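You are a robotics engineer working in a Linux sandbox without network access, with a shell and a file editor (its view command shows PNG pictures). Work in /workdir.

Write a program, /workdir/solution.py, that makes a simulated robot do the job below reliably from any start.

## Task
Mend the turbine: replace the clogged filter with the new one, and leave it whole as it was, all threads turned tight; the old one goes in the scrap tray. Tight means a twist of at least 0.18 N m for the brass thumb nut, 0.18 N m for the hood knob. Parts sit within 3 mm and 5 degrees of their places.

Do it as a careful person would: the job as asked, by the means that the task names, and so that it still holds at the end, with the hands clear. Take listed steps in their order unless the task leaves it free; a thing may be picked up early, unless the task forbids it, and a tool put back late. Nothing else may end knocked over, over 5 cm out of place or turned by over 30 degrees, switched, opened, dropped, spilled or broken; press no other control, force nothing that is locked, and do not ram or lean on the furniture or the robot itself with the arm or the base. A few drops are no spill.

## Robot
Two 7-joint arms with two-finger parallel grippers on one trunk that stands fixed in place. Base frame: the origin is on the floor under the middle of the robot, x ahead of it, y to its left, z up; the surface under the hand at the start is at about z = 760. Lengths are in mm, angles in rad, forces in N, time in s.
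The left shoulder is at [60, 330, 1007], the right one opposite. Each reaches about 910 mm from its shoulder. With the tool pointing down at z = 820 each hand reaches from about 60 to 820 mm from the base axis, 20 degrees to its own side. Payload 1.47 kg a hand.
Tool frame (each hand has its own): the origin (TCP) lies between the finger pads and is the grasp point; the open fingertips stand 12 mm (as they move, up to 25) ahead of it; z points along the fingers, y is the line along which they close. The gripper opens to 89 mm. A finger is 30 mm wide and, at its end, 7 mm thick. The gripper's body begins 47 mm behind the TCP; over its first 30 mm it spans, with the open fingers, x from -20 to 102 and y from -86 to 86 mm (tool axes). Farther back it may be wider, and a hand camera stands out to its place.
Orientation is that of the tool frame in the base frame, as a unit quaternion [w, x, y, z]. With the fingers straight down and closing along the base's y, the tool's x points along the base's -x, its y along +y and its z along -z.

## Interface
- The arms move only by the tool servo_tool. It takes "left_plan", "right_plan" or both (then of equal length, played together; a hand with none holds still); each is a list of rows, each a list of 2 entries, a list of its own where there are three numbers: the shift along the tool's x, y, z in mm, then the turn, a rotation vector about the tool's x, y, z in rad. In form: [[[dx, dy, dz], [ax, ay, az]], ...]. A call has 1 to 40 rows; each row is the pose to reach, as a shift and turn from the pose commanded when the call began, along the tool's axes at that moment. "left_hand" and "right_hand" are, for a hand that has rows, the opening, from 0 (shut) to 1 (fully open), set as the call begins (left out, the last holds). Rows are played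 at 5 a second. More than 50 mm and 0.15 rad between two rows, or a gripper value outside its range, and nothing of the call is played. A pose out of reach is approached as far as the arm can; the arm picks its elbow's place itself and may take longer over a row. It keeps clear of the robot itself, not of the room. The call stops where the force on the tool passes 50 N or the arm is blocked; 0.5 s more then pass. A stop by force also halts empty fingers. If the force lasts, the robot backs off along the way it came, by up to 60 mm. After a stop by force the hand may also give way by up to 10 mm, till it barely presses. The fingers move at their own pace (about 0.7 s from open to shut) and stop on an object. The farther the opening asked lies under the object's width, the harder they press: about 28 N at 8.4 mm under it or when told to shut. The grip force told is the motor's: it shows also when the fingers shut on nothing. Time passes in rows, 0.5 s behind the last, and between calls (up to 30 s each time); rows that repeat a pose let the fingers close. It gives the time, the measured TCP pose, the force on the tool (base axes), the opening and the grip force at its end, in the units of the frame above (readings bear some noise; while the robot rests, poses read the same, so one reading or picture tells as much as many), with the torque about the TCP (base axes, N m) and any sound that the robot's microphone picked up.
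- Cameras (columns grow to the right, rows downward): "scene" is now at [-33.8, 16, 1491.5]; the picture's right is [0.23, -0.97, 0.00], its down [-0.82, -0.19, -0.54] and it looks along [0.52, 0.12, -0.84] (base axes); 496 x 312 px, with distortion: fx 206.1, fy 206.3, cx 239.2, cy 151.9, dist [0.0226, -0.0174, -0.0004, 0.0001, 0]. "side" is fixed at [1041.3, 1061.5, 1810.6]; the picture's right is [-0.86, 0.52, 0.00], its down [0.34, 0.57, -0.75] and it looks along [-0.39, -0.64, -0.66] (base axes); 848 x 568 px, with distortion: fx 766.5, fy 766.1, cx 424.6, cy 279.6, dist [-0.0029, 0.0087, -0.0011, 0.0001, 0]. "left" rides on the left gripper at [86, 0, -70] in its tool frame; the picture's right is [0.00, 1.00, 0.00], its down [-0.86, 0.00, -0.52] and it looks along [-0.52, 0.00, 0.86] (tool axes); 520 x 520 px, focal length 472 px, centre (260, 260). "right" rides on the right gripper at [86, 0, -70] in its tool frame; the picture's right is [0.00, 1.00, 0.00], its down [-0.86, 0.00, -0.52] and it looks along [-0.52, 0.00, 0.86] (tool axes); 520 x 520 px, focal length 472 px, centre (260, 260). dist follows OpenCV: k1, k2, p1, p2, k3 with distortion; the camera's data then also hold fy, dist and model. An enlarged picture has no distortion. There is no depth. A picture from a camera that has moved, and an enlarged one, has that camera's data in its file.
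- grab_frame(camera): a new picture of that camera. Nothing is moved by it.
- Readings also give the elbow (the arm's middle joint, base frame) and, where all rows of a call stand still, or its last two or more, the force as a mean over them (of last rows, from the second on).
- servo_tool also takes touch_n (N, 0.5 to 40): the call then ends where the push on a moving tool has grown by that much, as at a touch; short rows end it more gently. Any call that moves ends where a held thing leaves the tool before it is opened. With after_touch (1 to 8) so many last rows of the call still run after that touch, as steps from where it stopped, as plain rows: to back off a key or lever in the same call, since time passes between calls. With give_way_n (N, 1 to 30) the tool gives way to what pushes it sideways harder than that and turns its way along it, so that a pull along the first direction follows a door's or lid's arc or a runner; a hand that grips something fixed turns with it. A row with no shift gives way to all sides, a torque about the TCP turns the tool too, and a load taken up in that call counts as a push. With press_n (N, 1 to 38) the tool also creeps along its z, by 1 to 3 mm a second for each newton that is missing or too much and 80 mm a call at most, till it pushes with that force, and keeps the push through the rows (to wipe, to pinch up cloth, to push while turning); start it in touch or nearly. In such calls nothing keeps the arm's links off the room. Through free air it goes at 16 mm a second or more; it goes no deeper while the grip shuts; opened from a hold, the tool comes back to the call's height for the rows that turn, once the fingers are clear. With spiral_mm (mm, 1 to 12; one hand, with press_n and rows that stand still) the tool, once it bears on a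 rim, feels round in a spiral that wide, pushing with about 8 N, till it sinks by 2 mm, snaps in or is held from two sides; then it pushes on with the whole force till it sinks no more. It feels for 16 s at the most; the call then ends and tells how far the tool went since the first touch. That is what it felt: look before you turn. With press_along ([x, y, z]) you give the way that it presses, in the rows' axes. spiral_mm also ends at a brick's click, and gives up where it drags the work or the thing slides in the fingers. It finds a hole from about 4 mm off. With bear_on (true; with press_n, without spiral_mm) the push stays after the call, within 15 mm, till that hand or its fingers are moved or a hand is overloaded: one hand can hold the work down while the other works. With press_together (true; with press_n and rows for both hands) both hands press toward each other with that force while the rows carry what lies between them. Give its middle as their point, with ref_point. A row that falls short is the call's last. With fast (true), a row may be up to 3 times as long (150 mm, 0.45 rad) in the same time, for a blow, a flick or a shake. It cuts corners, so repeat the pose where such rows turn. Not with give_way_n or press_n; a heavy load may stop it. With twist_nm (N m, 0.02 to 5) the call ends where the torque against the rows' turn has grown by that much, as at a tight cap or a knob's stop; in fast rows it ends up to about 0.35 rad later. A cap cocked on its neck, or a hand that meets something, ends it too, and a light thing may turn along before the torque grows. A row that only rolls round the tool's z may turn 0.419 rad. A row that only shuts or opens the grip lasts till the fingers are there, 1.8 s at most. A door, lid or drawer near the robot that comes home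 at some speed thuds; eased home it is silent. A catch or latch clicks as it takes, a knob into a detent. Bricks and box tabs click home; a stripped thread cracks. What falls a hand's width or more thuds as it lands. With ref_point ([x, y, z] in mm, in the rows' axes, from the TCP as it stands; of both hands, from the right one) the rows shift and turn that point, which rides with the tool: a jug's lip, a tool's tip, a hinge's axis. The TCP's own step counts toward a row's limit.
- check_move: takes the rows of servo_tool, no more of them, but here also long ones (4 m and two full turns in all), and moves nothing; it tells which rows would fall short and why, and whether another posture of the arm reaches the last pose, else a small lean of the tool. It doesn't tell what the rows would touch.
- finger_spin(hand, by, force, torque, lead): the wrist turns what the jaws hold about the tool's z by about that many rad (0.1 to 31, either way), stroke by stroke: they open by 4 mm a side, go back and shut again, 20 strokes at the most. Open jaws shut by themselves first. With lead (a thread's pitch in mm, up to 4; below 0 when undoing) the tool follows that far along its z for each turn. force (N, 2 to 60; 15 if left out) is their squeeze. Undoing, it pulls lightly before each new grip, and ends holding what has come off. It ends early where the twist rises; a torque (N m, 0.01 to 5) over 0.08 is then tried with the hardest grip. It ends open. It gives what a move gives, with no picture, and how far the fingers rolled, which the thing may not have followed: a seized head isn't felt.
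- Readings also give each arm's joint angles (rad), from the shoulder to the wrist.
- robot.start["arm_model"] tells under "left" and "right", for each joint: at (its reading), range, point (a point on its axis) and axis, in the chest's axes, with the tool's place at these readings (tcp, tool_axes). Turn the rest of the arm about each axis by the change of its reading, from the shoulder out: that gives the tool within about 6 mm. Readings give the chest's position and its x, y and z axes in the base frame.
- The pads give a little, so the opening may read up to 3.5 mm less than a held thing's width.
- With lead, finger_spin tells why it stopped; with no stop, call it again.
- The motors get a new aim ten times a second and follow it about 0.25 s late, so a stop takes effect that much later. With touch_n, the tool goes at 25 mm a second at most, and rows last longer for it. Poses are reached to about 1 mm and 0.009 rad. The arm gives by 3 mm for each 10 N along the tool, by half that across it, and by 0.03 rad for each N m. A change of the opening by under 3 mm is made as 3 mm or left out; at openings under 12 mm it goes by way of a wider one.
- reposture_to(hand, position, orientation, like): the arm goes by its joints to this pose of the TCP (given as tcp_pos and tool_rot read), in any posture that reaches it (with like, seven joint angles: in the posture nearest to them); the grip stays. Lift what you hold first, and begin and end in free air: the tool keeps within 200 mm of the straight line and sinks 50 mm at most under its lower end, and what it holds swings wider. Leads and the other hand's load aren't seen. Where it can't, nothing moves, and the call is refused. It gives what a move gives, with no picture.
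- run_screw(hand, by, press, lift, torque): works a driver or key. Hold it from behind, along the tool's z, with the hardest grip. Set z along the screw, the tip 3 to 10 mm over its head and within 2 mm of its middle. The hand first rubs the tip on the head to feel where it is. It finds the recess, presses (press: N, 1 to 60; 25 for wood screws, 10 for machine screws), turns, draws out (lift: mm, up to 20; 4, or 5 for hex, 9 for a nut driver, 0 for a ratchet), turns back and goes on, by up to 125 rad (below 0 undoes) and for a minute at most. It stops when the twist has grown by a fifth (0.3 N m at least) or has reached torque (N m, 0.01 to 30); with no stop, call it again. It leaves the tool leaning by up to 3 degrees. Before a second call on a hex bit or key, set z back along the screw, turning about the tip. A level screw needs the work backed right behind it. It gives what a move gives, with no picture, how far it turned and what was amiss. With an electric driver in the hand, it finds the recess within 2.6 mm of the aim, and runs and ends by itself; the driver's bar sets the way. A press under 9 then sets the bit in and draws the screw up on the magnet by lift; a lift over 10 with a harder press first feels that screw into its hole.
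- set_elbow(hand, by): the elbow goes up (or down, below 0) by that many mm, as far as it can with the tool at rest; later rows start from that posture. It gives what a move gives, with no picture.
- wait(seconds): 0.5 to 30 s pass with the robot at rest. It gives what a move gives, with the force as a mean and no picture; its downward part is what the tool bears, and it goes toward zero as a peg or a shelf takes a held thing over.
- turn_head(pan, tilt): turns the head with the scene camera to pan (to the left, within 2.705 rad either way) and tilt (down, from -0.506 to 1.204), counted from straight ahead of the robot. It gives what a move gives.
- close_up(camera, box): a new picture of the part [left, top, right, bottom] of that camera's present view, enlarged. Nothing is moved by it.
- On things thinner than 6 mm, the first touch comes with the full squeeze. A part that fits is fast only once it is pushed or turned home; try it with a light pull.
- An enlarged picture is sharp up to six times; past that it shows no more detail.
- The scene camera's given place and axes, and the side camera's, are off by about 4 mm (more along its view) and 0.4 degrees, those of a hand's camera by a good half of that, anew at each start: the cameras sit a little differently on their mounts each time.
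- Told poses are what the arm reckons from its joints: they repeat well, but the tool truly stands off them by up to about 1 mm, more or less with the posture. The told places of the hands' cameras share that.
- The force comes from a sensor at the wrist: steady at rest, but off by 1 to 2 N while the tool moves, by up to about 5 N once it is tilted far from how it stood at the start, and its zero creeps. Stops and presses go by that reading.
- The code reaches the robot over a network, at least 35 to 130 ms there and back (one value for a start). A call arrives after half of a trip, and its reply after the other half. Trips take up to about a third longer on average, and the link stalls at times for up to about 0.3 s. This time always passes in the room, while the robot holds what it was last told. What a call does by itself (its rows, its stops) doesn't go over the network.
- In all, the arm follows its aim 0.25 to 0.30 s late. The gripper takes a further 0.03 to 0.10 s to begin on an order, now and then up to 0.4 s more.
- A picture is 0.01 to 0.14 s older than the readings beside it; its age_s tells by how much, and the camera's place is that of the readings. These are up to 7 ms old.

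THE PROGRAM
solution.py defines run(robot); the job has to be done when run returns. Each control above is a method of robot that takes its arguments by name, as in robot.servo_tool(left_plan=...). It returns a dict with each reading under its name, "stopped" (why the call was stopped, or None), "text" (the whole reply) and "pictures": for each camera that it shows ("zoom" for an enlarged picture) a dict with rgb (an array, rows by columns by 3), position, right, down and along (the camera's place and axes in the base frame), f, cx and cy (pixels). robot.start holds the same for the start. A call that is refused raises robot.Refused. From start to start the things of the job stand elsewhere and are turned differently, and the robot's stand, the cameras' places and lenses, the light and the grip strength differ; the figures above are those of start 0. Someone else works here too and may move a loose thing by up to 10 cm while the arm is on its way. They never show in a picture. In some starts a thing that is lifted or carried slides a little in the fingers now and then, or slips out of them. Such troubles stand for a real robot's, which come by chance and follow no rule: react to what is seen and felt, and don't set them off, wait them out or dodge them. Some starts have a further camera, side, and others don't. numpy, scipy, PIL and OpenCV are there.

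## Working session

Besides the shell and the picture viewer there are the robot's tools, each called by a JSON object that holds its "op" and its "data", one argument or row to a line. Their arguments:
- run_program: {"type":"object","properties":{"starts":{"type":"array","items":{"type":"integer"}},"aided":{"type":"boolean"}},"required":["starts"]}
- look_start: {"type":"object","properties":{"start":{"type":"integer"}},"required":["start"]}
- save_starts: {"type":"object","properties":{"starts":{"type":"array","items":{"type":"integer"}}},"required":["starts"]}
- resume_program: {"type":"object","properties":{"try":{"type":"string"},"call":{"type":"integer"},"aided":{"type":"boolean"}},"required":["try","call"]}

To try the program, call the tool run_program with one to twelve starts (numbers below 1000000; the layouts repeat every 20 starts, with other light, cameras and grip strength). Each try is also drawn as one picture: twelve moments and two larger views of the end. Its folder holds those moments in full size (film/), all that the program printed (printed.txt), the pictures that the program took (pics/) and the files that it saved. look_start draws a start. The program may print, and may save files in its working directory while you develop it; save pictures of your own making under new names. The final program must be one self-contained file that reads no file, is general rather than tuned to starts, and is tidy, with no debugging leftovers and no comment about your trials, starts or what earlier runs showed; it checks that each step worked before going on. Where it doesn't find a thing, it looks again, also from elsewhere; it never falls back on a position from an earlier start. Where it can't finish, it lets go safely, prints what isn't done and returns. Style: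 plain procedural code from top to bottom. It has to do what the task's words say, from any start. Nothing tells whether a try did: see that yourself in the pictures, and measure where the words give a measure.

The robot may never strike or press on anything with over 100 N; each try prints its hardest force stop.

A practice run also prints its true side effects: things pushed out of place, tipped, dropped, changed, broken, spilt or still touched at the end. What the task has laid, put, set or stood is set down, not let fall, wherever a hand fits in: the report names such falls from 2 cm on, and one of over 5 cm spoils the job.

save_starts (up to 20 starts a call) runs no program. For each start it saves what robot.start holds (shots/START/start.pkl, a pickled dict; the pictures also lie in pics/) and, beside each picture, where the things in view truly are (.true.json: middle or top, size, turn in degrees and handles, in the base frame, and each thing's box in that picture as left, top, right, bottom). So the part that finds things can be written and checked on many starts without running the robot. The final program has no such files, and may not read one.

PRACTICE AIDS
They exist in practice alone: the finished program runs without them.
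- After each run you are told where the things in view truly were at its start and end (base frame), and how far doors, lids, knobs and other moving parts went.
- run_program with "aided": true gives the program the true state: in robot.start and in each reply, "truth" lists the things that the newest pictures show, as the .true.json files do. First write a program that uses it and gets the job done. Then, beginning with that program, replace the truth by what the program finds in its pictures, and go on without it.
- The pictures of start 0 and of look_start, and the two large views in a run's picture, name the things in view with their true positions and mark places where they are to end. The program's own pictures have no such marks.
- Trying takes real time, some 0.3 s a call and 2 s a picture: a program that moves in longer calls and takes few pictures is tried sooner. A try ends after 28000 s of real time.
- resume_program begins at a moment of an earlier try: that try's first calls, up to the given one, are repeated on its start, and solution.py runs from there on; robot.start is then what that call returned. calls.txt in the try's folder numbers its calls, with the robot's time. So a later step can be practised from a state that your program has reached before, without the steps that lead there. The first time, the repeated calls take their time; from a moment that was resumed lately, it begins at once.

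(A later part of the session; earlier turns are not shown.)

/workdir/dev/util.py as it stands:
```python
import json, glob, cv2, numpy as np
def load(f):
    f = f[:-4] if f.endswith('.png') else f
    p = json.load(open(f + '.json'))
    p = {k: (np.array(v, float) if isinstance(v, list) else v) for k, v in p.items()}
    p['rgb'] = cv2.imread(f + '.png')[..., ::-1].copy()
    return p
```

```bash
cd /workdir && ls runs | tail -20 && ls runs/053_start5045 && grep -n -v '^   #' runs/053_start5045/log.txt | sed -n 1,140p | cut -c1-220
```

```text
048_start137
048_start138
048_start140
048_start141
048_start142
048_start153
048_start157
048_start160
053_start153
053_start5003
053_start5005
053_start5017
053_start5018
053_start5025
053_start5031
053_start5045
053_start5046
053_start5062
053_start5072
053_start5079
calls.txt
film
film.png
log.txt
pics
printed.txt
records.pkl
snap.pkl
solution.py
3:#9 14s survey [478.68 -29.69] 0.68 -0.01 tray [ 492.69 -218.69    0.  ] 0.74 leaflet [471.18 349.06   0.13] 0.73 filter [360.32  54.86 760.  ] 0.73
6:#13 24s case case pic 13 [474.  -29.5  -0. ] support 0.44 
8:#15 26s tip knob pic 15 [472.4  -32.18 930.36] support 0.67 
10:#17 31s calib knob pic 17 [473.79 -28.53 930.72] support 0.74 
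12:#19 32s calib knob pic 19 [473.82 -28.64 930.6 ] support 0.66 
14:#21 37s calib knob pic 21 [472.43 -32.25 930.62] support 0.66 
16:#23 39s calib knob pic 23 [472.21 -32.24 930.48] support 0.7 
18:#25 42s calib knob pic 25 [472.25 -32.14 930.44] support 0.72 
20:#27 44s calib knob pic 27 [472.15 -32.17 930.1 ] support 0.72 
22:#29 46s calib knob pic 29 [472.25 -32.34 930.76] support 0.72 
24:#31 50s calib knob pic 31 [476.15 -31.56 930.57] support 0.76 
26:#33 52s calib knob pic 33 [476.   -31.72 930.71] support 0.72 
27:#33 52s mount [ 0.14  0.23 -4.15] [ 2.36 -1.25  0.85] stud [474.07 -30.83] res [ 0.3  -0.41  0.23  0.05  0.    0.11 -1.03 -0.02  0.2  -0.01  0.17 -0.01  0.66  0.31 -0.15  0.21  0.13 -0.65 -0.49 -0.75  0.26 -0.48  0.74
30:#36 58s case case pic 36 [475.   -30.46   0.  ] support 0.59 
32:#38 60s tip knob pic 38 [473.98 -30.91 934.02] support 0.65 
34:#40 62s top knob pic 40 [473.95 -31.13 933.88] support 0.67 
47:#53 259s held knob pic 53 [-1.61  0.7   1.57 -0.01] support 0.68 
50:#55 263s set down knob [ 396.07 -357.83  760.  ] dz 0.15 tilt 0.0
55:#60 271s case case pic 60 [475.1  -30.53  -0.  ] support 0.6 
57:#62 273s tip tip pic 62 [474.19 -30.91 942.  ] support 0.52 
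59:#64 274s top hood pic 64 [474.01 -31.09 834.88] support 0.53 
66:#71 295s held hood pic 71 [0.55 1.   0.58 0.  ] support 0.56 
69:#73 299s set down hood [ 516.07 -369.83  760.  ] dz -0.68 tilt 0.0
74:#78 307s case case pic 78 [475.32 -30.72   0.  ] support 0.72 
76:#80 309s tip tip pic 80 [474.09 -30.51 942.  ] support 0.46 
78:#82 311s top nut pic 82 [474.59 -30.35 901.19] support 0.69 
90:#93 505s SETBACK the nut slipped from the fingers
95:#98 515s case case pic 98 [475.02 -30.51   0.  ] support 0.72 
97:#100 517s tip tip pic 100 [474.22 -30.77 942.  ] support 0.45 
99:#102 518s top nut pic 102 [474.69 -30.4  907.91] support 0.64 
107:#110 541s held nut pic 110 [ 1.24  0.28  3.29 -0.01] support 0.75 
110:#112 545s set down nut [ 432.07 -441.83  760.  ] dz 0.4 tilt 0.0
115:#117 554s case case pic 117 [475.16 -30.59   0.  ] support 0.72 
117:#119 556s tip tip pic 119 [474.3  -31.01 942.  ] support 0.46 
119:#121 558s top plate pic 121 [473.68 -31.26 882.88] support 0.57 
127:#129 580s held plate pic 129 [0.76 0.85 2.9  0.  ] support 0.57 
130:#131 585s set down plate [ 516.07 -501.83  760.  ] dz -0.0 tilt 0.0
135:#136 594s case case pic 136 [475.05 -30.45   0.  ] support 0.71 
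137:#138 596s tip tip pic 138 [474.3  -30.88 942.  ] support 0.46 
139:#140 597s top old filter pic 140 [474.11 -30.79 838.72] support 0.69 
146:#147 618s tray tray pic 147 [ 488.17 -220.77    0.  ] support 0.49 
148:#149 621s held old filter pic 149 [-0.63 -0.65  0.96  0.  ] support 0.64 
151:#151 626s set down old filter [ 488.17 -220.77  764.  ] dz -0.46 tilt 0.0
154:#154 629s       tilt 0.0 [ 489.04 -220.02    0.      0.  ] 0.74
155:#154 629s scrapped old filter pic 154 [ 489.04 -220.02  786.5     0.      0.  ] support 0.74 
158:#157 633s case case pic 157 [475.05 -30.51   0.  ] support 0.72 
160:#159 635s tip tip pic 159 [473.93 -30.77 942.  ] support 0.47 
163:#162 640s       tilt 0.0 [354.46  53.22   0.     0.  ] 0.76
164:#162 640s far new filter pic 162 [354.46  53.22 782.5    0.     0.  ] support 0.76 
166:#164 642s       tilt 0.0 [354.11  52.87   0.     0.  ] 0.7
167:#164 642s near new filter pic 164 [354.11  52.87 782.5    0.     0.  ] support 0.7 
168:#164 642s grip pose new filter [354.11  52.87 818.5    0.12  -0.     0.  ] (array([ 0.,  0., 36.]), np.float64(0.0)) room 30.5
175:#171 657s check case pic 171 [475.43 -30.59   0.  ] support 0.52 
176:#172 657s held new filter pic 172 [-0.54  0.1   0.52  0.  ] support 0.61 
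180:#175 672s touch new filter True dz -0.32 [0.3  0.38]
185:#180 678s case case pic 180 [475.24 -30.59  -0.  ] support 0.73 
187:#182 680s tip tip pic 182 [474.38 -31.07 942.  ] support 0.46 
189:#184 681s top new filter pic 184 [474.38 -30.41 839.  ] support 0.71 
192:#187 688s       tilt 0.0 [ 516.84 -501.12    0.      0.  ] 0.56
193:#187 688s       tilt 3.14 [ 516.84 -502.6     0.      0.  ] 0.48
194:#187 688s far plate pic 187 [ 516.84 -501.12  767.      0.      0.  ] support 0.56 
196:#189 691s       tilt 0.0 [ 517.1  -501.69    0.      0.  ] 0.74
197:#189 691s near plate pic 189 [ 517.1  -501.69  767.      0.      0.  ] support 0.74 
198:#189 691s grip pose plate [ 517.1  -501.69  789.     -0.96    0.      0.  ] (array([ 0.,  0., 22.]), np.float64(0.0)) room 35.02
206:#197 709s check case pic 197 [475.13 -30.69  -0.  ] support 0.54 
207:#198 709s held plate pic 198 [-2.06  0.1   1.12  0.  ] support 0.61 
210:#200 717s touch plate True dz 18.17 [-0.14 -0.08]
214:#203 728s touch plate True dz -0.83 [-1.24 -1.28]
219:#208 734s case case pic 208 [475.32 -30.69   0.  ] support 0.73 
221:#210 736s tip tip pic 210 [474.19 -30.91 942.  ] support 0.44 
223:#212 738s top plate pic 212 [473.82 -31.72 883.19] support 0.57 
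226:#215 744s       tilt 0.0 [ 432.53 -441.87    0.      0.  ] 0.8
227:#215 744s far nut pic 215 [ 432.53 -441.87  766.4     0.      0.  ] support 0.8 
229:#217 747s       tilt 0.0 [ 432.74 -442.3     0.      0.  ] 0.78
230:#217 747s near nut pic 217 [ 432.74 -442.3   766.4     0.      0.  ] support 0.78 
231:#217 747s grip pose nut [ 432.74 -442.3   786.5    -2.09    0.     -0.  ] (array([ 0. ,  0. , 20.1]), np.float64(0.0)) room 26.45
234:#219 755s SETBACK the arm was stopped: stopped in row 6 (right hand): the held thing left the tool; the commanded pose is now the measured one
239:#224 765s case case pic 224 [475.13 -30.72   0.  ] support 0.73 
241:#226 767s tip tip pic 226 [474.22 -30.88 942.  ] support 0.44 
244:#229 773s       tilt 0.0 [ 355.03 -427.97    0.      0.  ] 0.69
245:#229 773s far nut pic 229 [ 355.03 -427.97  766.4     0.      0.  ] support 0.69 
247:#231 778s       tilt 0.0 [ 354.94 -428.      0.      0.  ] 0.72
248:#231 778s near nut pic 231 [ 354.94 -428.    766.4     0.      0.  ] support 0.72 
249:#231 778s grip pose nut [ 354.94 -428.    786.5    -0.32    0.      0.  ] (array([ 0. ,  0. , 20.1]), np.float64(0.0)) room 25.55
256:#238 795s check case pic 238 [472.72 -30.88   0.  ] support 0.54 
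257:#239 795s held nut pic 239 [ 1.36 -1.02 -0.21  0.  ] support 0.77 
260:#241 802s touch nut True dz -0.29 [-0.12 -0.08]
270:#250 989s tight nut dz 1.3
275:#255 995s case case pic 255 [475.16 -30.32   0.  ] support 0.72 
277:#257 997s tip tip pic 257 [474.14 -31.01 942.  ] support 0.45 
279:#259 998s top nut pic 259 [474.73 -30.48 899.41] support 0.66 
282:#262 1003s       tilt 0.0 [ 501.97 -465.84    0.      0.  ] 0.6
283:#262 1003s       tilt 1.57 [ 510.11 -478.89    0.     -1.  ] 0.31
284:#262 1003s       tilt 3.14 [ 498.12 -452.28    0.      0.  ] 0.4
285:#262 1003s       tilt 2.47 [ 497.92 -459.21    0.      2.16] 0.36
286:#262 1003s far hood pic 262 [ 501.97 -465.84  809.5     0.      0.  ] support 0.6 
288:#264 1017s       tilt 0.0 [ 501.36 -466.89    0.      0.  ] 0.6
289:#264 1017s       tilt 1.57 [ 503.9  -457.79    0.      1.2 ] 0.22
290:#264 1017s       tilt 3.14 [ 497.51 -477.3     0.      0.  ] 0.16
291:#264 1017s       tilt 2.47 [ 490.34 -454.9     0.      2.  ] 0.24
292:#264 1017s near hood pic 264 [ 501.36 -466.89  809.5     0.      0.  ] support 0.6 
293:#264 1017s grip pose hood [ 501.36 -466.89  870.     -0.5     0.      0.  ] (array([ 0. ,  0. , 60.5]), np.float64(0.0)) room 25.36
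300:#270 1030s SETBACK the hood slipped from the fingers
305:#275 1038s case case pic 275 [475.45 -30.45   0.  ] support 0.72 
307:#277 1040s tip tip pic 277 [473.95 -30.72 942.  ] support 0.46 
310:#280 1046s       tilt 0.0 [ 486.13 -385.05    0.      0.  ] 0.65
311:#280 1046s far hood pic 280 [ 486.13 -385.05  809.5     0.      0.  ] support 0.65 
313:#282 1048s       tilt 0.0 [ 486.21 -385.05    0.      0.  ] 0.61
314:#282 1048s near hood pic 282 [ 486.21 -385.05  809.5     0.      0.  ] support 0.61 
315:#282 1048s grip pose hood [ 486.21 -385.05  870.     -0.13    0.      0.  ] (array([ 0. ,  0. , 60.5]), np.float64(0.0)) room 33.97
322:#289 1064s check case pic 289 [475.08 -30.72   0.  ] support 0.48 
323:#290 1064s held hood pic 290 [-0.14  0.1  -0.15  0.  ] support 0.57 
327:#293 1080s touch hood True dz -0.45 [ 0.1  -0.14]
332:#298 1085s case case pic 298 [475.08 -30.72   0.  ] support 0.6 
334:#300 1088s tip tip pic 300 [474.22 -30.93 942.  ] support 0.5 
336:#302 1089s top hood pic 302 [474.53 -30.5  834.94] support 0.52 
339:#305 1094s       tilt 0.0 [ 396.51 -357.31    0.      0.  ] 0.74
340:#305 1094s far knob pic 305 [ 396.51 -357.31  768.5     0.      0.  ] support 0.74 
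342:#307 1098s       tilt 0.0 [ 396.51 -357.08    0.      0.  ] 0.64
343:#307 1098s near knob pic 307 [ 396.51 -357.08  768.5     0.      0.  ] support 0.64 
344:#307 1098s grip pose knob [ 396.51 -357.08  787.     -0.08    0.      0.  ] (array([ 0. ,  0. , 18.5]), np.float64(0.0)) room 43.51
351:#314 1114s check case pic 314 [473.09 -30.56   0.  ] support 0.47 
352:#315 1114s held knob pic 315 [-0.34 -1.05 -0.37 -0.06] support 0.71 
355:#317 1118s touch knob True dz -0.1 [ 0.07 -0.52]
364:#325 1282s tight knob dz 0.4
369:#330 1287s case case pic 330 [474.78 -30.37  -0.  ] support 0.6 
371:#332 1290s tip knob pic 332 [474.03 -30.78 933.85] support 0.67 
373:#334 1291s top knob pic 334 [473.84 -30.94 933.88] support 0.67 
375:#336 1295s       tilt 0.0 [ 488.41 -219.28    0.      0.  ] 0.78
376:#336 1295s scrapped old filter pic 336 [ 488.41 -219.28  786.5     0.      0.  ] support 0.78 
```

```bash
cd /workdir && cat dev/rec.py && cat dev/summ.py && cat dev/ed.py && ls dev
```

```text
import sys, os, glob, pickle
sys.path.insert(0,'/workdir/dev')
cwd=os.getcwd(); os.chdir('/tmp')
from full import *
import full
os.chdir(cwd)
from util import load
def files(run):
    calls=[int(l.split()[0]) for l in open(run+'/calls.txt') if l.split()[-1] in('grab_frame','close_up')]
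    fs=sorted((f for f in glob.glob(run+'/pics/*.png') if not os.path.basename(f).startswith('000_')),key=lambda f:int(os.path.basename(f).split('_')[0]))
    return dict(zip(calls[len(calls)-len(fs):],fs))
def records(run):
    F=files(run); R=pickle.load(open(run+'/records.pkl','rb'))
    for r in R: r['file']=F.get(r['call']); r['run']=run
    return R
def picture(r):
    p=load(r['file']); p['call']=r['call']
    return with_mount(p,r['mount']) if r.get('head') is None else dict(p,position=p['position']+np.r_[r['head'],0])
def restore(run,call):
    snap,m=pickle.load(open(run+'/snap.pkl','rb')); S.clear(); S.update(snap[call],map=m,reading=dict(clock=0)); S.setdefault('worker',S.get('hand')); S.setdefault('blocked',[])
def place_outline(name,x,pic):
    sh=PARTS[name]['shape']; a=axis_of(x); return turned_outline(sh,(x[:3]-a*height_of(sh)/2)[None],a,pic['position'])
def outline_of(r,pic):
    n=r['name']; x=np.array(r['result'])
    if n in('case','tray'): return straight_outline(CASE_EDGES if n=='case' else TRAY_EDGES,x[None])
    shape=STUD_END if n=='tip' else PARTS[n]['shape']
    if r['tag']=='held': return turned_outline(shape,r['foot'][None],r['axis'],pic['position'])
    if len(x)==5: return place_outline(n,x,pic)
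    return turned_outline(shape,x[None],UP,pic['position'])
def overlay(pic,outline,size=400,text=''):
    k=size/pic['rgb'].shape[0]
    im=cv2.resize(pic['rgb'],None,fx=k,fy=k,interpolation=cv2.INTER_AREA if k<1 else cv2.INTER_CUBIC)
    if outline is not None:
        for u,v in (project(pic,outline[0][0][outline[2][0]])+.5)*k-.5: cv2.circle(im,(int(u*16),int(v*16)),18,(0,255,0),-1,cv2.LINE_AA,4)
    cv2.putText(im,text,(3,14),0,.45,(255,0,255),1,cv2.LINE_AA)
    return im[...,::-1]
def sheet(ims,cols=5,out='/workdir/v1.png'):
    rows=[np.hstack(ims[k:k+cols]) for k in range(0,len(ims),cols)]; W=max(r.shape[1] for r in rows)
    cv2.imwrite(out,np.vstack([np.pad(r,((0,0),(0,W-r.shape[1]),(0,0))) for r in rows]))
if __name__=='__main__':
    # rec.py size cols run:call,call ...
    ims=[]
    for a in sys.argv[3:]:
        run,cs=a.split(':'); run=glob.glob('/workdir/runs/'+run)[0]; F=files(run)
        R={r['call']:r for r in records(run)} if os.path.exists(run+'/records.pkl') else {}
        for c in map(int,cs.split(',')):
            if c in R:
                p=picture(R[c]); ims.append(overlay(p,outline_of(R[c],p),int(sys.argv[1]),'%s #%d %s %.2f'%(run.split('start')[1],c,R[c]['tag'],R[c]['support'])))
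            else: ims.append(overlay(load(F[c]),None,int(sys.argv[1]),'%s #%d'%(run.split('start')[1],c)))
    sheet(ims,int(sys.argv[2]))
import sys,glob,re,pickle,numpy as np
np.set_printoptions(suppress=True,precision=1,linewidth=200)
for a in sys.argv[1:]:
  for run in sorted(glob.glob('/workdir/runs/'+a)):
    R=pickle.load(open(run+'/records.pkl','rb')); L=open(run+'/log.txt').read().splitlines()
    mins={}
    for r in R: mins.setdefault(r['tag'],[]).append((round(float(r['support']),2),r['name'],r['call']))
    print(run.split('/')[-1],' '.join('%s %.2f %s#%d;'%(t,*min(v)) for t,v in mins.items()))
    for r in R:
        if r['tag']=='held' and (abs(r['result'][3])>.04 or abs(r['result'][0])>2.8 or abs(r['result'][2])>2.2):
            print('    held',r['name'],r['call'],r['result'][:3],'%.2f'%r['result'][3],'%.2f'%r['support'])
    far={}
    for l in L:
        m=re.search(r'touch (.*) (True|False) dz (\S+)',l)
        if m and (abs(float(m.group(3)))>1.8 or m.group(2)=='False'): print('   ',l[:150])
        m=re.search(r'(set down|tight) .* dz (\S+)',l)
        if m and abs(float(m.group(2)))>2: print('   ',l[:150])
        if 'SETBACK' in l or 'spiral' in l or 'left the tool' in l: print('   ',l[:200])
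    for r in R:
        if r['tag']=='far' and 'near' in r and np.linalg.norm(r['near'][:2]-r['result'][:2])>6: print('    moved',r['name'],r['call'],r['near'],r['result'])

def sub(f,a,b):
    s=open(f).read(); assert s.count(a)==1,(f,a,s.count(a)); open(f,'w').write(s.replace(a,b))
def swap(f,name,new):
    s=open(f).read(); i=s.index('def '+name+'('); j=s.find('\n\n\n',i); j=len(s) if j<0 else j
    open(f,'w').write(s[:i]+new.strip('\n')+(s[j:] or '\n'))
A,B,C,D,E=('/workdir/src/'+n for n in('a_head.py','b_see.py','c_arm.py','d_find.py','e_job.py'))
base.py
build.sh
e1.py
e2.py
e3.py
ed.py
evheld.py
full.py
hoodfit.py
mont.py
p_topple.py
parksim.py
probe.py
prof.py
rec.py
refit.py
resume.py
routes.py
see.py
show.sh
summ.py
sup.py
t1.py
t2.py
t3.py
t3b.py
t4.py
tune.py
tune2.py
tune3.py
tune4.py
util.py
vis.py
```

```bash
cd /workdir && sed -n 190,240p runs/053_start5045/log.txt | cut -c1-220; sed -n 280,305p runs/053_start5045/log.txt | cut -c1-220; python3 dev/rec.py 420 4 053_start5045:187,189,215,217,229,262,264,280
```

```text
   #185 682s servo  [474.8, -30.7, 995.8] j 0.4 0.1 0.2 1.8 -0.0 1.2 0.0 F [-0.7, -0.2, -0.2] Tz 0.0 w 88.8  
   #186 688s servo  [518.1, -556.5, 1000.1] j -0.2 0.1 -0.3 1.8 0.0 1.2 1.1 F [-0.4, -0.2, 0.1] Tz -0.01 w 88.8  
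#187 688s       tilt 0.0 [ 516.84 -501.12    0.      0.  ] 0.56
#187 688s       tilt 3.14 [ 516.84 -502.6     0.      0.  ] 0.48
#187 688s far plate pic 187 [ 516.84 -501.12  767.      0.      0.  ] support 0.56 
   #188 691s servo  [517.5, -500.5, 852.5] j -0.1 0.2 -0.3 2.1 0.1 0.8 1.1 F [-0.2, -0.5, -0.1] Tz -0.01 w 88.8  
#189 691s       tilt 0.0 [ 517.1  -501.69    0.      0.  ] 0.74
#189 691s near plate pic 189 [ 517.1  -501.69  767.      0.      0.  ] support 0.74 
#189 691s grip pose plate [ 517.1  -501.69  789.     -0.96    0.      0.  ] (array([ 0.,  0., 22.]), np.float64(0.0)) room 35.02
   #190 693s servo  [517.5, -501.2, 852.5] j -0.1 0.2 -0.3 2.1 0.1 0.8 1.1 F [-0.4, -0.2, -0.2] Tz -0.01 w 37.5  
   #191 695s servo  [517.7, -502.3, 813.1] j -0.2 0.3 -0.2 2.2 0.1 0.7 0.5 F [-0.3, -0.2, 0.2] Tz 0.0 w 37.5  
   #192 697s servo {'touch_n': 4.0} [517.1, -501.9, 788.5] j -0.2 0.3 -0.2 2.2 0.1 0.6 0.5 F [-0.4, -0.2, 0.1] Tz -0.01 w 37.5  
   #193 698s servo  [517.1, -501.8, 789.6] j -0.2 0.3 -0.2 2.2 0.1 0.6 0.5 F [-0.7, -0.4, 0.3] Tz 0.0 w 24.1  
   #194 699s servo  [517.5, -501.9, 807.2] j -0.2 0.3 -0.2 2.2 0.1 0.7 0.5 F [-0.3, -0.2, -0.3] Tz -0.01 w 24.1  
   #195 708s servo  [473.3, -30.7, 986.9] j 0.3 0.1 0.3 1.8 -0.0 1.2 0.0 F [-0.6, -0.2, -0.4] Tz 0.0 w 24.1  
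   #196 709s servo  [473.6, -31.1, 987.2] j 0.3 0.1 0.3 1.8 -0.0 1.2 0.0 F [-0.3, -0.2, -0.4] Tz 0.0 w 24.1  
#197 709s check case pic 197 [475.13 -30.69  -0.  ] support 0.54 
#198 709s held plate pic 198 [-2.06  0.1   1.12  0.  ] support 0.61 
   #199 712s servo  [476.3, -29.9, 977.7] j 0.3 0.1 0.3 1.9 -0.1 1.2 0.0 F [-0.4, -0.4, -0.3] Tz 0.0 w 24.1  
   #200 717s servo {'touch_n': 3.0} [475.8, -29.9, 932.3] j 0.3 0.2 0.3 1.9 -0.1 1.0 0.0 F [-1.4, -0.5, 0.0] Tz -0.01 w 24.1 stopped in row 25 (right hand): the force on the tool changed by as much as was asked; the comm
#200 717s touch plate True dz 18.17 [-0.14 -0.08]
   #201 726s servo {'press_n': 8.0, 'spiral_mm': 3.0} [474.6, -31.1, 913.5] j 0.3 0.2 0.3 2.0 -0.1 0.9 0.0 F [-0.2, 0.2, -0.4] Tz -0.01 w 24.1 stopped in row 1 (right hand): it sank and bears again, or is held from two s
   #202 727s servo  [474.4, -31.0, 914.8] j 0.3 0.2 0.3 2.0 -0.1 0.9 0.0 F [-0.3, 0.0, -0.2] Tz -0.01 w 24.1  
   #203 728s servo {'touch_n': 3.0} [474.7, -31.1, 913.3] j 0.3 0.2 0.3 2.0 -0.1 0.9 0.0 F [-0.3, -0.4, 0.2] Tz 0.0 w 24.1 stopped in row 4 (right hand): the force on the tool changed by as much as was asked; the command
#203 728s touch plate True dz -0.83 [-1.24 -1.28]
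   #204 729s servo  [474.6, -31.1, 913.3] j 0.3 0.2 0.3 2.0 -0.1 0.9 0.0 F [-0.3, -0.3, 0.0] Tz -0.01 w 38.1  
   #205 731s servo {'touch_n': 8.0} [474.0, -31.0, 938.7] j 0.3 0.1 0.3 2.0 -0.1 1.0 0.0 F [-0.3, -0.3, -0.1] Tz 0.0 w 38.1  
   #206 733s servo  [474.0, -31.0, 938.5] j 0.3 0.1 0.3 2.0 -0.1 1.0 0.0 F [-0.3, -0.3, -0.2] Tz 0.0 w 88.8  
   #207 734s servo  [474.7, -31.6, 1044.7] j 0.3 0.1 0.3 1.7 -0.0 1.3 0.0 F [-0.4, -0.2, 0.0] Tz 0.0 w 88.8  
#208 734s case case pic 208 [475.32 -30.69   0.  ] support 0.73 
   #209 736s servo  [474.7, -30.8, 995.1] j 0.3 0.1 0.3 1.8 -0.0 1.2 0.0 F [-0.2, -0.3, 0.1] Tz 0.0 w 88.8  
#210 736s tip tip pic 210 [474.19 -30.91 942.  ] support 0.44 
   #211 738s servo  [474.7, -30.8, 995.4] j 0.3 0.1 0.3 1.8 -0.0 1.2 0.0 F [-0.2, -0.3, -0.2] Tz 0.0 w 88.8  
#212 738s top plate pic 212 [473.82 -31.72 883.19] support 0.57 
   #213 739s servo  [474.7, -30.8, 995.4] j 0.3 0.1 0.3 1.8 -0.0 1.2 0.0 F [-0.4, -0.5, -0.3] Tz 0.0 w 88.8  
   #214 744s servo  [436.0, -496.9, 999.8] j -0.3 -0.2 -0.1 2.2 -0.0 1.2 1.1 F [-0.3, -0.2, 0.0] Tz 0.0 w 88.8  
#215 744s       tilt 0.0 [ 432.53 -441.87    0.      0.  ] 0.8
#215 744s far nut pic 215 [ 432.53 -441.87  766.4     0.      0.  ] support 0.8 
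   #216 747s servo  [441.1, -443.4, 841.4] j -0.2 -0.1 -0.1 2.5 0.0 0.6 1.2 F [0.0, 0.3, 27.0] Tz 0.03 w 78.7  
#217 747s       tilt 0.0 [ 432.74 -442.3     0.      0.  ] 0.78
#217 747s near nut pic 217 [ 432.74 -442.3   766.4     0.      0.  ] support 0.78 
#217 747s grip pose nut [ 432.74 -442.3   786.5    -2.09    0.     -0.  ] (array([ 0. ,  0. , 20.1]), np.float64(0.0)) room 26.45
   #218 753s servo  [447.8, -444.8, 848.1] j -0.2 -0.1 -0.1 2.5 0.0 0.6 1.2 F [7.5, -0.5, 33.0] Tz -0.03 w 50.4  
   #219 755s servo  [441.0, -443.7, 835.6] j -0.2 -0.0 -0.1 2.5 -0.0 0.7 1.6 F [5.2, -1.8, 22.2] Tz -0.02 w 58.5 stopped in row 6 (right hand): the held thing left the tool; the commanded pose is now the measured one 
#219 755s SETBACK the arm was stopped: stopped in row 6 (right hand): the held thing left the tool; the commanded pose is now the measured one
   #220 757s servo  [441.0, -443.2, 837.5] j -0.2 -0.0 -0.1 2.5 -0.0 0.6 1.6 F [-1.6, 0.3, 3.8] Tz 0.01 w 75.9  
   #221 758s servo {'touch_n': 8.0} [440.6, -443.5, 859.0] j -0.2 -0.1 -0.1 2.5 -0.0 0.7 1.6 F [-1.2, 0.2, 3.0] Tz 0.01 w 73.9  
   #222 760s servo  [440.8, -444.6, 859.9] j -0.2 -0.1 -0.1 2.5 -0.0 0.7 1.6 F [-1.9, 0.2, 4.5] Tz 0.0 w 89.3  
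   #223 765s servo  [471.8, -31.2, 1042.6] j 0.3 0.1 0.3 1.7 -0.0 1.3 0.0 F [-0.4, -0.3, 0.1] Tz 0.0 w 88.8  
#224 765s case case pic 224 [475.13 -30.72   0.  ] support 0.73 
   #225 767s servo  [474.1, -31.0, 993.9] j 0.3 0.1 0.3 1.8 -0.0 1.2 0.0 F [-0.3, -0.5, -0.1] Tz 0.0 w 88.8  
   #260 1000s servo  [473.9, -30.6, 994.9] j 0.3 0.1 0.3 1.8 -0.0 1.2 0.0 F [0.1, -0.2, 0.0] Tz 0.01 w 88.8  
   #261 1003s servo  [478.3, -329.5, 1000.5] j 0.1 -0.2 -0.1 2.2 -0.0 1.2 -2.3 F [-0.1, 0.0, -0.3] Tz 0.01 w 88.8  
#262 1003s       tilt 0.0 [ 501.97 -465.84    0.      0.  ] 0.6
#262 1003s       tilt 1.57 [ 510.11 -478.89    0.     -1.  ] 0.31
#262 1003s       tilt 3.14 [ 498.12 -452.28    0.      0.  ] 0.4
#262 1003s       tilt 2.47 [ 497.92 -459.21    0.      2.16] 0.36
#262 1003s far hood pic 262 [ 501.97 -465.84  809.5     0.      0.  ] support 0.6 
   #263 1017s servo  [501.4, -466.4, 919.2] j -0.2 0.0 -0.1 2.2 0.0 1.0 1.2 F [-0.2, -0.2, 0.3] Tz 0.01 w 88.8  
#264 1017s       tilt 0.0 [ 501.36 -466.89    0.      0.  ] 0.6
#264 1017s       tilt 1.57 [ 503.9  -457.79    0.      1.2 ] 0.22
#264 1017s       tilt 3.14 [ 497.51 -477.3     0.      0.  ] 0.16
#264 1017s       tilt 2.47 [ 490.34 -454.9     0.      2.  ] 0.24
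#264 1017s near hood pic 264 [ 501.36 -466.89  809.5     0.      0.  ] support 0.6 
#264 1017s grip pose hood [ 501.36 -466.89  870.     -0.5     0.      0.  ] (array([ 0. ,  0. , 60.5]), np.float64(0.0)) room 25.36
   #265 1021s servo  [501.5, -466.2, 919.2] j -0.2 0.0 -0.1 2.2 0.0 1.0 1.2 F [-0.3, -0.2, -0.2] Tz 0.0 w 54.0  
   #266 1023s servo  [502.2, -467.1, 898.3] j -0.2 0.1 -0.1 2.2 0.0 0.9 0.2 F [-0.2, 0.1, 0.0] Tz 0.0 w 54.0  
   #267 1026s servo {'touch_n': 4.0} [501.1, -466.7, 869.6] j -0.2 0.1 -0.1 2.2 0.0 0.8 0.2 F [-0.1, -0.1, -0.2] Tz 0.0 w 54.0  
   #268 1027s servo  [501.2, -466.7, 869.6] j -0.2 0.1 -0.1 2.2 0.0 0.8 0.2 F [-0.4, -0.4, 0.0] Tz 0.01 w 38.4  
   #269 1028s servo  [500.9, -466.5, 888.4] j -0.2 0.1 -0.1 2.2 0.0 0.9 0.2 F [-0.2, -0.2, -1.0] Tz 0.0 w 38.4  
   #270 1030s servo  [485.4, -362.8, 888.2] j -0.1 -0.0 0.0 2.3 -0.0 0.8 0.2 F [-0.2, -0.2, -0.3] Tz 0.0 w 0.0 stopped in row 7 (right hand): the held thing left the tool; the commanded pose is now the measured one 
#270 1030s SETBACK the hood slipped from the fingers
   #271 1031s servo  [485.4, -362.7, 888.1] j -0.1 -0.0 0.0 2.3 -0.0 0.8 0.2 F [-0.1, -0.4, -0.1] Tz 0.0 w 53.2  
   #272 1033s servo {'touch_n': 8.0} [485.7, -362.8, 913.4] j -0.1 -0.1 0.0 2.3 -0.0 0.9 0.2 F [0.0, -0.1, -0.3] Tz 0.01 w 53.2  
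   #273 1034s servo  [485.7, -362.8, 913.4] j -0.1 -0.1 0.0 2.3 -0.0 0.9 0.2 F [-0.1, -0.2, -0.2] Tz 0.01 w 88.8  
   #274 1038s servo  [474.1, -30.6, 1044.9] j 0.3 0.1 0.4 1.7 -0.0 1.4 0.0 F [-0.3, -0.4, -0.3] Tz 0.01 w 88.8  
#275 1038s case case pic 275 [475.45 -30.45   0.  ] support 0.72 
```

View /workdir/v1.png

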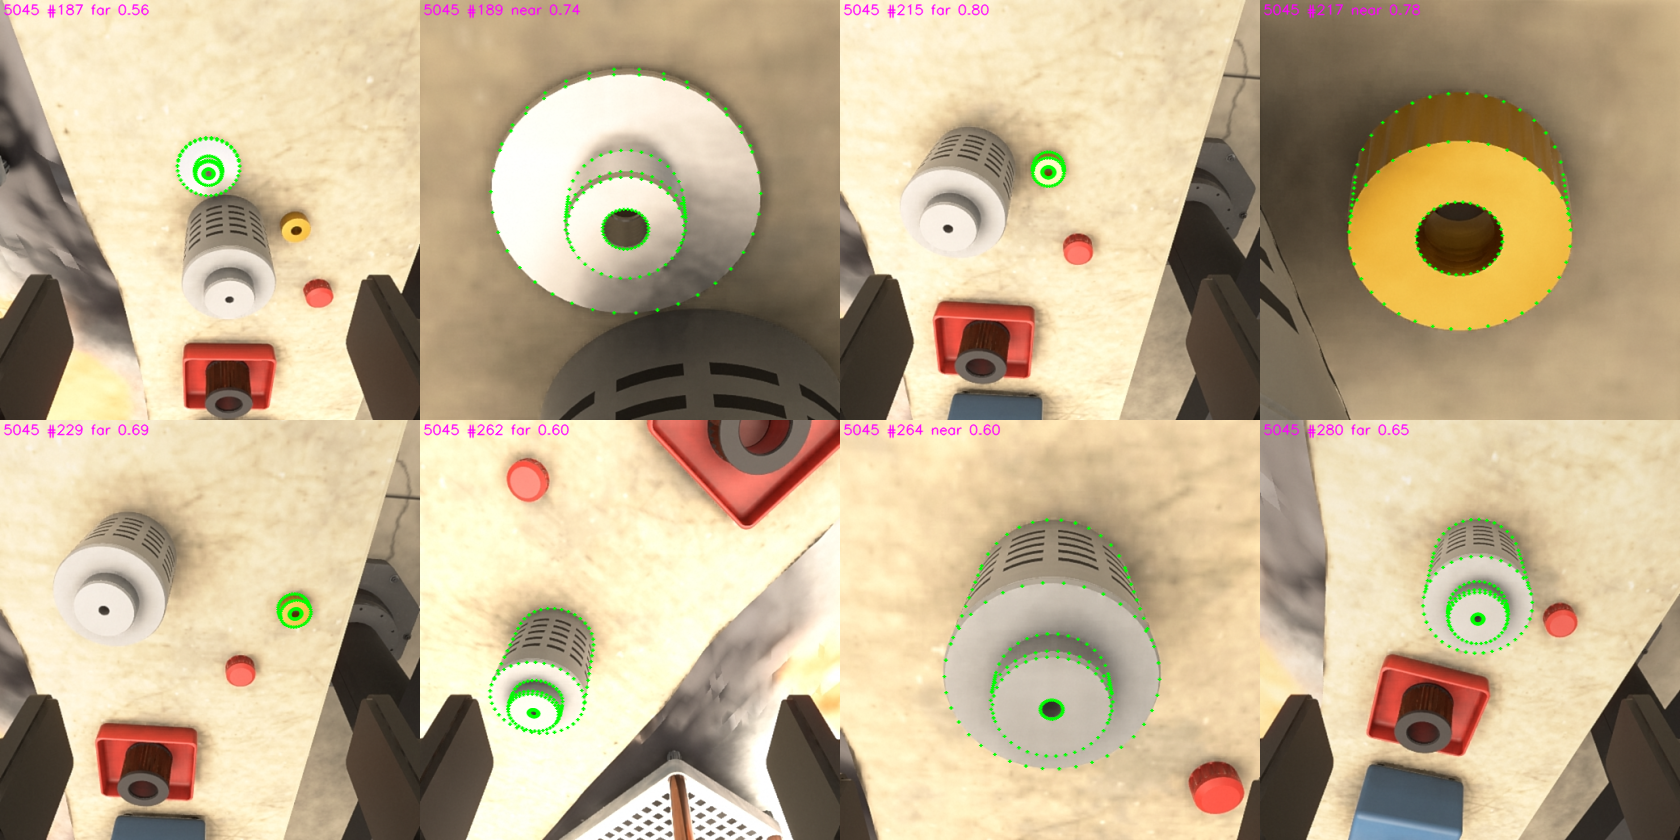

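```bash
cd /workdir && sed -n 64,76p runs/053_start5045/log.txt | cut -c1-200; sed -n 100,160p runs/053_start5045/log.txt | grep '^   #' | cut -c1-200; ls runs/053_start5045/film; cat runs/053_start5045/printed.txt
```

```text
   #69 288s servo {'touch_n': 10.0} [474.3, -30.6, 1064.0] j -0.1 0.2 0.8 1.6 -0.1 1.4 0.1 F [-0.3, 0.1, -0.9] Tz -0.02 w 40.0  
   #70 295s servo  [516.6, -369.9, 887.1] j -0.6 0.1 0.5 2.2 -0.0 0.9 0.8 F [-0.2, 0.0, -1.0] Tz -0.01 w 40.0  
#71 295s held hood pic 71 [0.55 1.   0.58 0.  ] support 0.56 
   #72 296s servo  [516.7, -368.9, 886.8] j -0.6 0.1 0.5 2.2 -0.0 0.9 0.8 F [-0.2, 0.2, -0.8] Tz -0.01 w 40.0  
   #73 299s servo {'touch_n': 3.0} [517.0, -368.4, 869.9] j -0.6 0.1 0.5 2.2 -0.1 0.8 0.9 F [-0.1, 0.2, 0.2] Tz -0.01 w 40.0 stopped in row 11 (right hand): the force on the tool changed by as much as
#73 299s set down hood [ 516.07 -369.83  760.  ] dz -0.68 tilt 0.0
   #74 300s servo  [517.0, -368.4, 869.9] j -0.6 0.1 0.5 2.2 -0.1 0.8 0.9 F [-0.3, -0.2, 0.0] Tz -0.01 w 54.0  
   #75 302s servo {'touch_n': 8.0} [517.0, -368.0, 895.0] j -0.6 0.1 0.5 2.2 -0.0 0.9 0.8 F [-0.1, -0.2, -0.1] Tz -0.02 w 54.3  
   #76 303s servo  [517.0, -368.6, 895.0] j -0.6 0.1 0.5 2.2 -0.0 0.9 0.8 F [0.0, 0.1, -0.1] Tz -0.02 w 88.8  
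   #77 307s servo  [473.9, -30.9, 1046.5] j -0.1 0.1 0.8 1.7 -0.1 1.4 0.1 F [-0.2, -0.2, -0.2] Tz -0.01 w 88.8  
#78 307s case case pic 78 [475.32 -30.72   0.  ] support 0.72 
   #79 309s servo  [474.9, -31.3, 995.1] j -0.1 0.2 0.8 1.8 -0.1 1.2 0.1 F [-0.1, 0.0, -0.1] Tz -0.01 w 88.8  
#80 309s tip tip pic 80 [474.09 -30.51 942.  ] support 0.46 
   #103 520s servo  [474.4, -30.7, 994.6] j 0.2 0.1 0.4 1.8 -0.1 1.2 0.0 F [-0.2, -0.2, 0.1] Tz 0.0 w 42.0  
   #104 523s servo  [474.4, -30.6, 977.2] j 0.3 0.1 0.3 1.9 -0.0 1.2 1.6 F [-0.3, -0.3, 0.0] Tz 0.0 w 42.0  
   #105 526s servo {'touch_n': 4.0} [474.6, -30.6, 935.0] j 0.3 0.2 0.3 1.9 -0.1 1.0 1.6 F [-0.4, -0.1, -0.1] Tz -0.01 w 42.0  
   #106 528s servo  [475.1, -30.3, 935.0] j 0.3 0.2 0.3 1.9 -0.1 1.0 1.6 F [1.8, 1.3, -0.2] Tz -0.01 w 26.9  
   #107 531s servo {'touch_n': 5.0} [474.4, -30.4, 945.0] j 0.3 0.2 0.3 1.9 -0.1 1.1 1.6 F [-0.4, -0.4, -0.5] Tz -0.01 w 26.9  
   #108 533s servo {'touch_n': 10.0} [474.6, -30.4, 980.7] j 0.3 0.1 0.3 1.8 -0.0 1.2 1.6 F [-0.4, -0.4, -0.5] Tz -0.01 w 26.9  
   #109 541s servo  [432.3, -441.7, 804.7] j -0.2 0.0 -0.1 2.5 0.0 0.6 1.8 F [-0.4, -0.4, -0.5] Tz -0.02 w 26.3  
   #111 542s servo  [433.3, -441.5, 805.0] j -0.2 0.0 -0.1 2.5 0.0 0.6 1.8 F [-0.6, -0.4, -0.8] Tz -0.01 w 26.3  
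   #112 545s servo {'touch_n': 3.0} [433.2, -441.7, 790.2] j -0.2 0.1 -0.1 2.5 0.0 0.5 1.8 F [-0.5, -0.1, -0.4] Tz 0.0 w 26.3 stopped in row 10 (right hand): the force on the tool changed by as much a
   #113 546s servo  [433.2, -441.7, 790.2] j -0.2 0.1 -0.1 2.5 0.0 0.5 1.8 F [-0.2, -0.2, 0.0] Tz -0.01 w 40.9  
   #114 547s servo {'touch_n': 8.0} [433.4, -441.5, 815.4] j -0.2 0.0 -0.1 2.5 0.0 0.6 1.8 F [-0.3, -0.4, -0.1] Tz -0.02 w 41.2  
   #115 549s servo  [433.5, -441.6, 815.4] j -0.2 0.0 -0.1 2.5 0.0 0.6 1.8 F [-0.4, -0.2, -0.4] Tz -0.02 w 88.5  
   #116 554s servo  [474.4, -30.5, 1045.0] j 0.4 0.1 0.3 1.7 -0.0 1.4 0.0 F [-0.4, -0.3, -0.1] Tz -0.01 w 88.5  
   #118 556s servo  [474.8, -30.6, 994.3] j 0.4 0.1 0.3 1.8 -0.0 1.2 0.0 F [-0.5, -0.5, -0.1] Tz -0.01 w 88.5  
   #120 558s servo  [474.9, -30.6, 994.6] j 0.4 0.1 0.3 1.8 -0.0 1.2 0.0 F [-0.2, -0.1, 0.0] Tz -0.01 w 88.5  
   #122 559s servo  [475.0, -31.3, 994.9] j 0.4 0.1 0.3 1.8 -0.0 1.2 0.0 F [-0.4, -0.2, 0.2] Tz -0.01 w 37.2  
   #123 560s servo  [474.4, -30.6, 977.7] j 0.4 0.1 0.3 1.9 -0.0 1.2 0.0 F [-0.4, 0.0, 0.2] Tz -0.01 w 37.2  
   #124 565s servo {'touch_n': 4.0} [474.2, -31.2, 912.4] j 0.4 0.2 0.3 2.0 -0.1 1.0 0.1 F [-0.1, -0.4, 0.0] Tz 0.0 w 37.2  
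   #125 566s servo  [474.2, -31.1, 912.6] j 0.4 0.2 0.3 2.0 -0.1 1.0 0.0 F [-0.2, -0.3, 0.3] Tz -0.01 w 24.1  
   #126 571s servo {'touch_n': 10.0} [474.2, -31.3, 982.5] j 0.4 0.1 0.3 1.8 -0.0 1.2 0.0 F [-0.3, -0.2, -0.4] Tz -0.02 w 24.1  
   #127 579s servo  [517.7, -502.4, 806.6] j -0.2 0.3 -0.2 2.2 0.1 0.7 0.5 F [-0.4, -0.6, -0.1] Tz -0.01 w 24.1  
   #128 580s servo  [517.5, -502.3, 806.8] j -0.2 0.3 -0.2 2.2 0.1 0.7 0.5 F [-0.2, -0.4, -0.2] Tz -0.01 w 24.1  
   #130 582s servo  [516.9, -500.3, 807.7] j -0.2 0.3 -0.2 2.2 0.1 0.7 0.5 F [-0.3, -0.2, -0.2] Tz -0.02 w 24.1  
   #131 585s servo {'touch_n': 3.0} [517.1, -500.4, 791.9] j -0.2 0.3 -0.2 2.2 0.1 0.6 0.5 F [-0.6, -0.4, 0.4] Tz -0.01 w 24.1 stopped in row 10 (right hand): the force on the tool changed by as much 
   #132 586s servo  [517.1, -500.4, 791.9] j -0.2 0.3 -0.2 2.2 0.1 0.6 0.5 F [-0.3, -0.2, 0.2] Tz -0.01 w 38.1  
   #133 587s servo {'touch_n': 8.0} [516.7, -500.2, 816.9] j -0.2 0.3 -0.2 2.2 0.1 0.7 0.5 F [-0.2, -0.1, 0.0] Tz -0.01 w 38.1  
   #134 588s servo  [516.8, -500.3, 817.1] j -0.2 0.3 -0.2 2.2 0.1 0.7 0.5 F [-0.2, -0.2, 0.0] Tz -0.01 w 88.5  
   #135 594s servo  [472.9, -30.9, 1044.3] j 0.4 0.1 0.3 1.7 -0.0 1.3 0.0 F [-0.3, -0.6, -0.1] Tz -0.02 w 88.5  
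   #137 596s servo  [474.4, -30.4, 994.5] j 0.4 0.1 0.3 1.8 -0.0 1.2 0.0 F [-0.3, -0.4, 0.0] Tz 0.0 w 88.5  
   #139 597s servo  [474.4, -30.4, 994.8] j 0.4 0.1 0.3 1.8 -0.0 1.2 0.0 F [-0.2, -0.5, 0.3] Tz 0.0 w 88.5  
   #141 599s servo  [474.7, -31.1, 994.7] j 0.4 0.1 0.3 1.8 -0.0 1.2 0.0 F [-0.2, -0.3, -0.1] Tz -0.01 w 69.7  
   #142 600s servo  [474.6, -30.5, 977.0] j 0.4 0.1 0.3 1.9 -0.0 1.2 0.0 F [-0.3, -0.4, 0.0] Tz -0.01 w 69.7  
   #143 606s servo {'touch_n': 4.0} [474.5, -31.2, 897.9] j 0.4 0.2 0.3 2.0 -0.1 0.9 0.0 F [-0.3, -0.5, 0.2] Tz -0.01 w 69.7  
   #144 607s servo  [474.6, -31.1, 898.1] j 0.4 0.2 0.3 2.0 -0.1 0.9 0.0 F [-0.5, -0.6, 0.2] Tz -0.01 w 55.2  
   #145 614s servo {'touch_n': 10.0} [474.2, -31.4, 1012.5] j 0.4 0.1 0.3 1.8 -0.0 1.3 0.0 F [-0.2, -0.3, -0.7] Tz 0.0 w 55.2  
   #146 618s servo  [488.6, -220.1, 862.0] j 0.1 0.1 0.1 2.3 -0.0 0.8 -0.0 F [-0.3, -0.4, -0.4] Tz -0.01 w 55.2  
   #148 621s servo  [488.3, -221.1, 848.5] j 0.1 0.1 0.1 2.3 -0.0 0.7 -0.8 F [-0.3, -0.5, -0.3] Tz 0.0 w 55.2  
   #150 622s servo  [489.6, -220.7, 848.6] j 0.1 0.1 0.1 2.3 -0.0 0.7 -0.8 F [-0.4, -0.3, -0.3] Tz 0.0 w 55.2  
   #151 626s servo {'touch_n': 3.0} [489.7, -220.2, 823.0] j 0.1 0.1 0.1 2.3 -0.0 0.7 -0.8 F [-0.4, -0.5, 0.0] Tz -0.01 w 55.2 stopped in row 15 (right hand): the force on the tool changed by as much 
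   #152 627s servo  [489.7, -220.2, 822.9] j 0.1 0.1 0.1 2.3 -0.0 0.7 -0.8 F [-0.5, -0.2, 0.0] Tz 0.0 w 69.2  
   #153 629s servo {'touch_n': 8.0} [489.4, -220.6, 848.1] j 0.1 0.1 0.1 2.3 -0.0 0.7 -0.8 F [-0.3, -0.4, 0.0] Tz -0.01 w 69.2  
   #155 630s servo  [489.2, -220.6, 847.9] j 0.1 0.1 0.1 2.3 -0.0 0.7 -0.8 F [-0.2, -0.5, 0.1] Tz -0.01 w 88.8  
   #156 633s servo  [473.8, -30.4, 1044.8] j 0.3 0.1 0.3 1.7 -0.0 1.3 0.0 F [-0.4, -0.2, -0.1] Tz -0.01 w 88.8  
   #158 635s servo  [474.5, -30.2, 994.2] j 0.3 0.1 0.3 1.8 -0.0 1.2 0.0 F [-0.2, -0.3, 0.0] Tz 0.0 w 88.8  
00_0s.png
01_24s.png
02_44s.png
03_69s.png
04_247s.png
05_295s.png
06_469s.png
07_554s.png
08_688s.png
09_884s.png
10_1048s.png
11_1296s.png
Setback: the nut slipped from the fingers
Setback: the arm was stopped: stopped in row 6 (right hand): the held thing left the tool; the commanded pose is now the measured one
Setback: the hood slipped from the fingers
Done.
```

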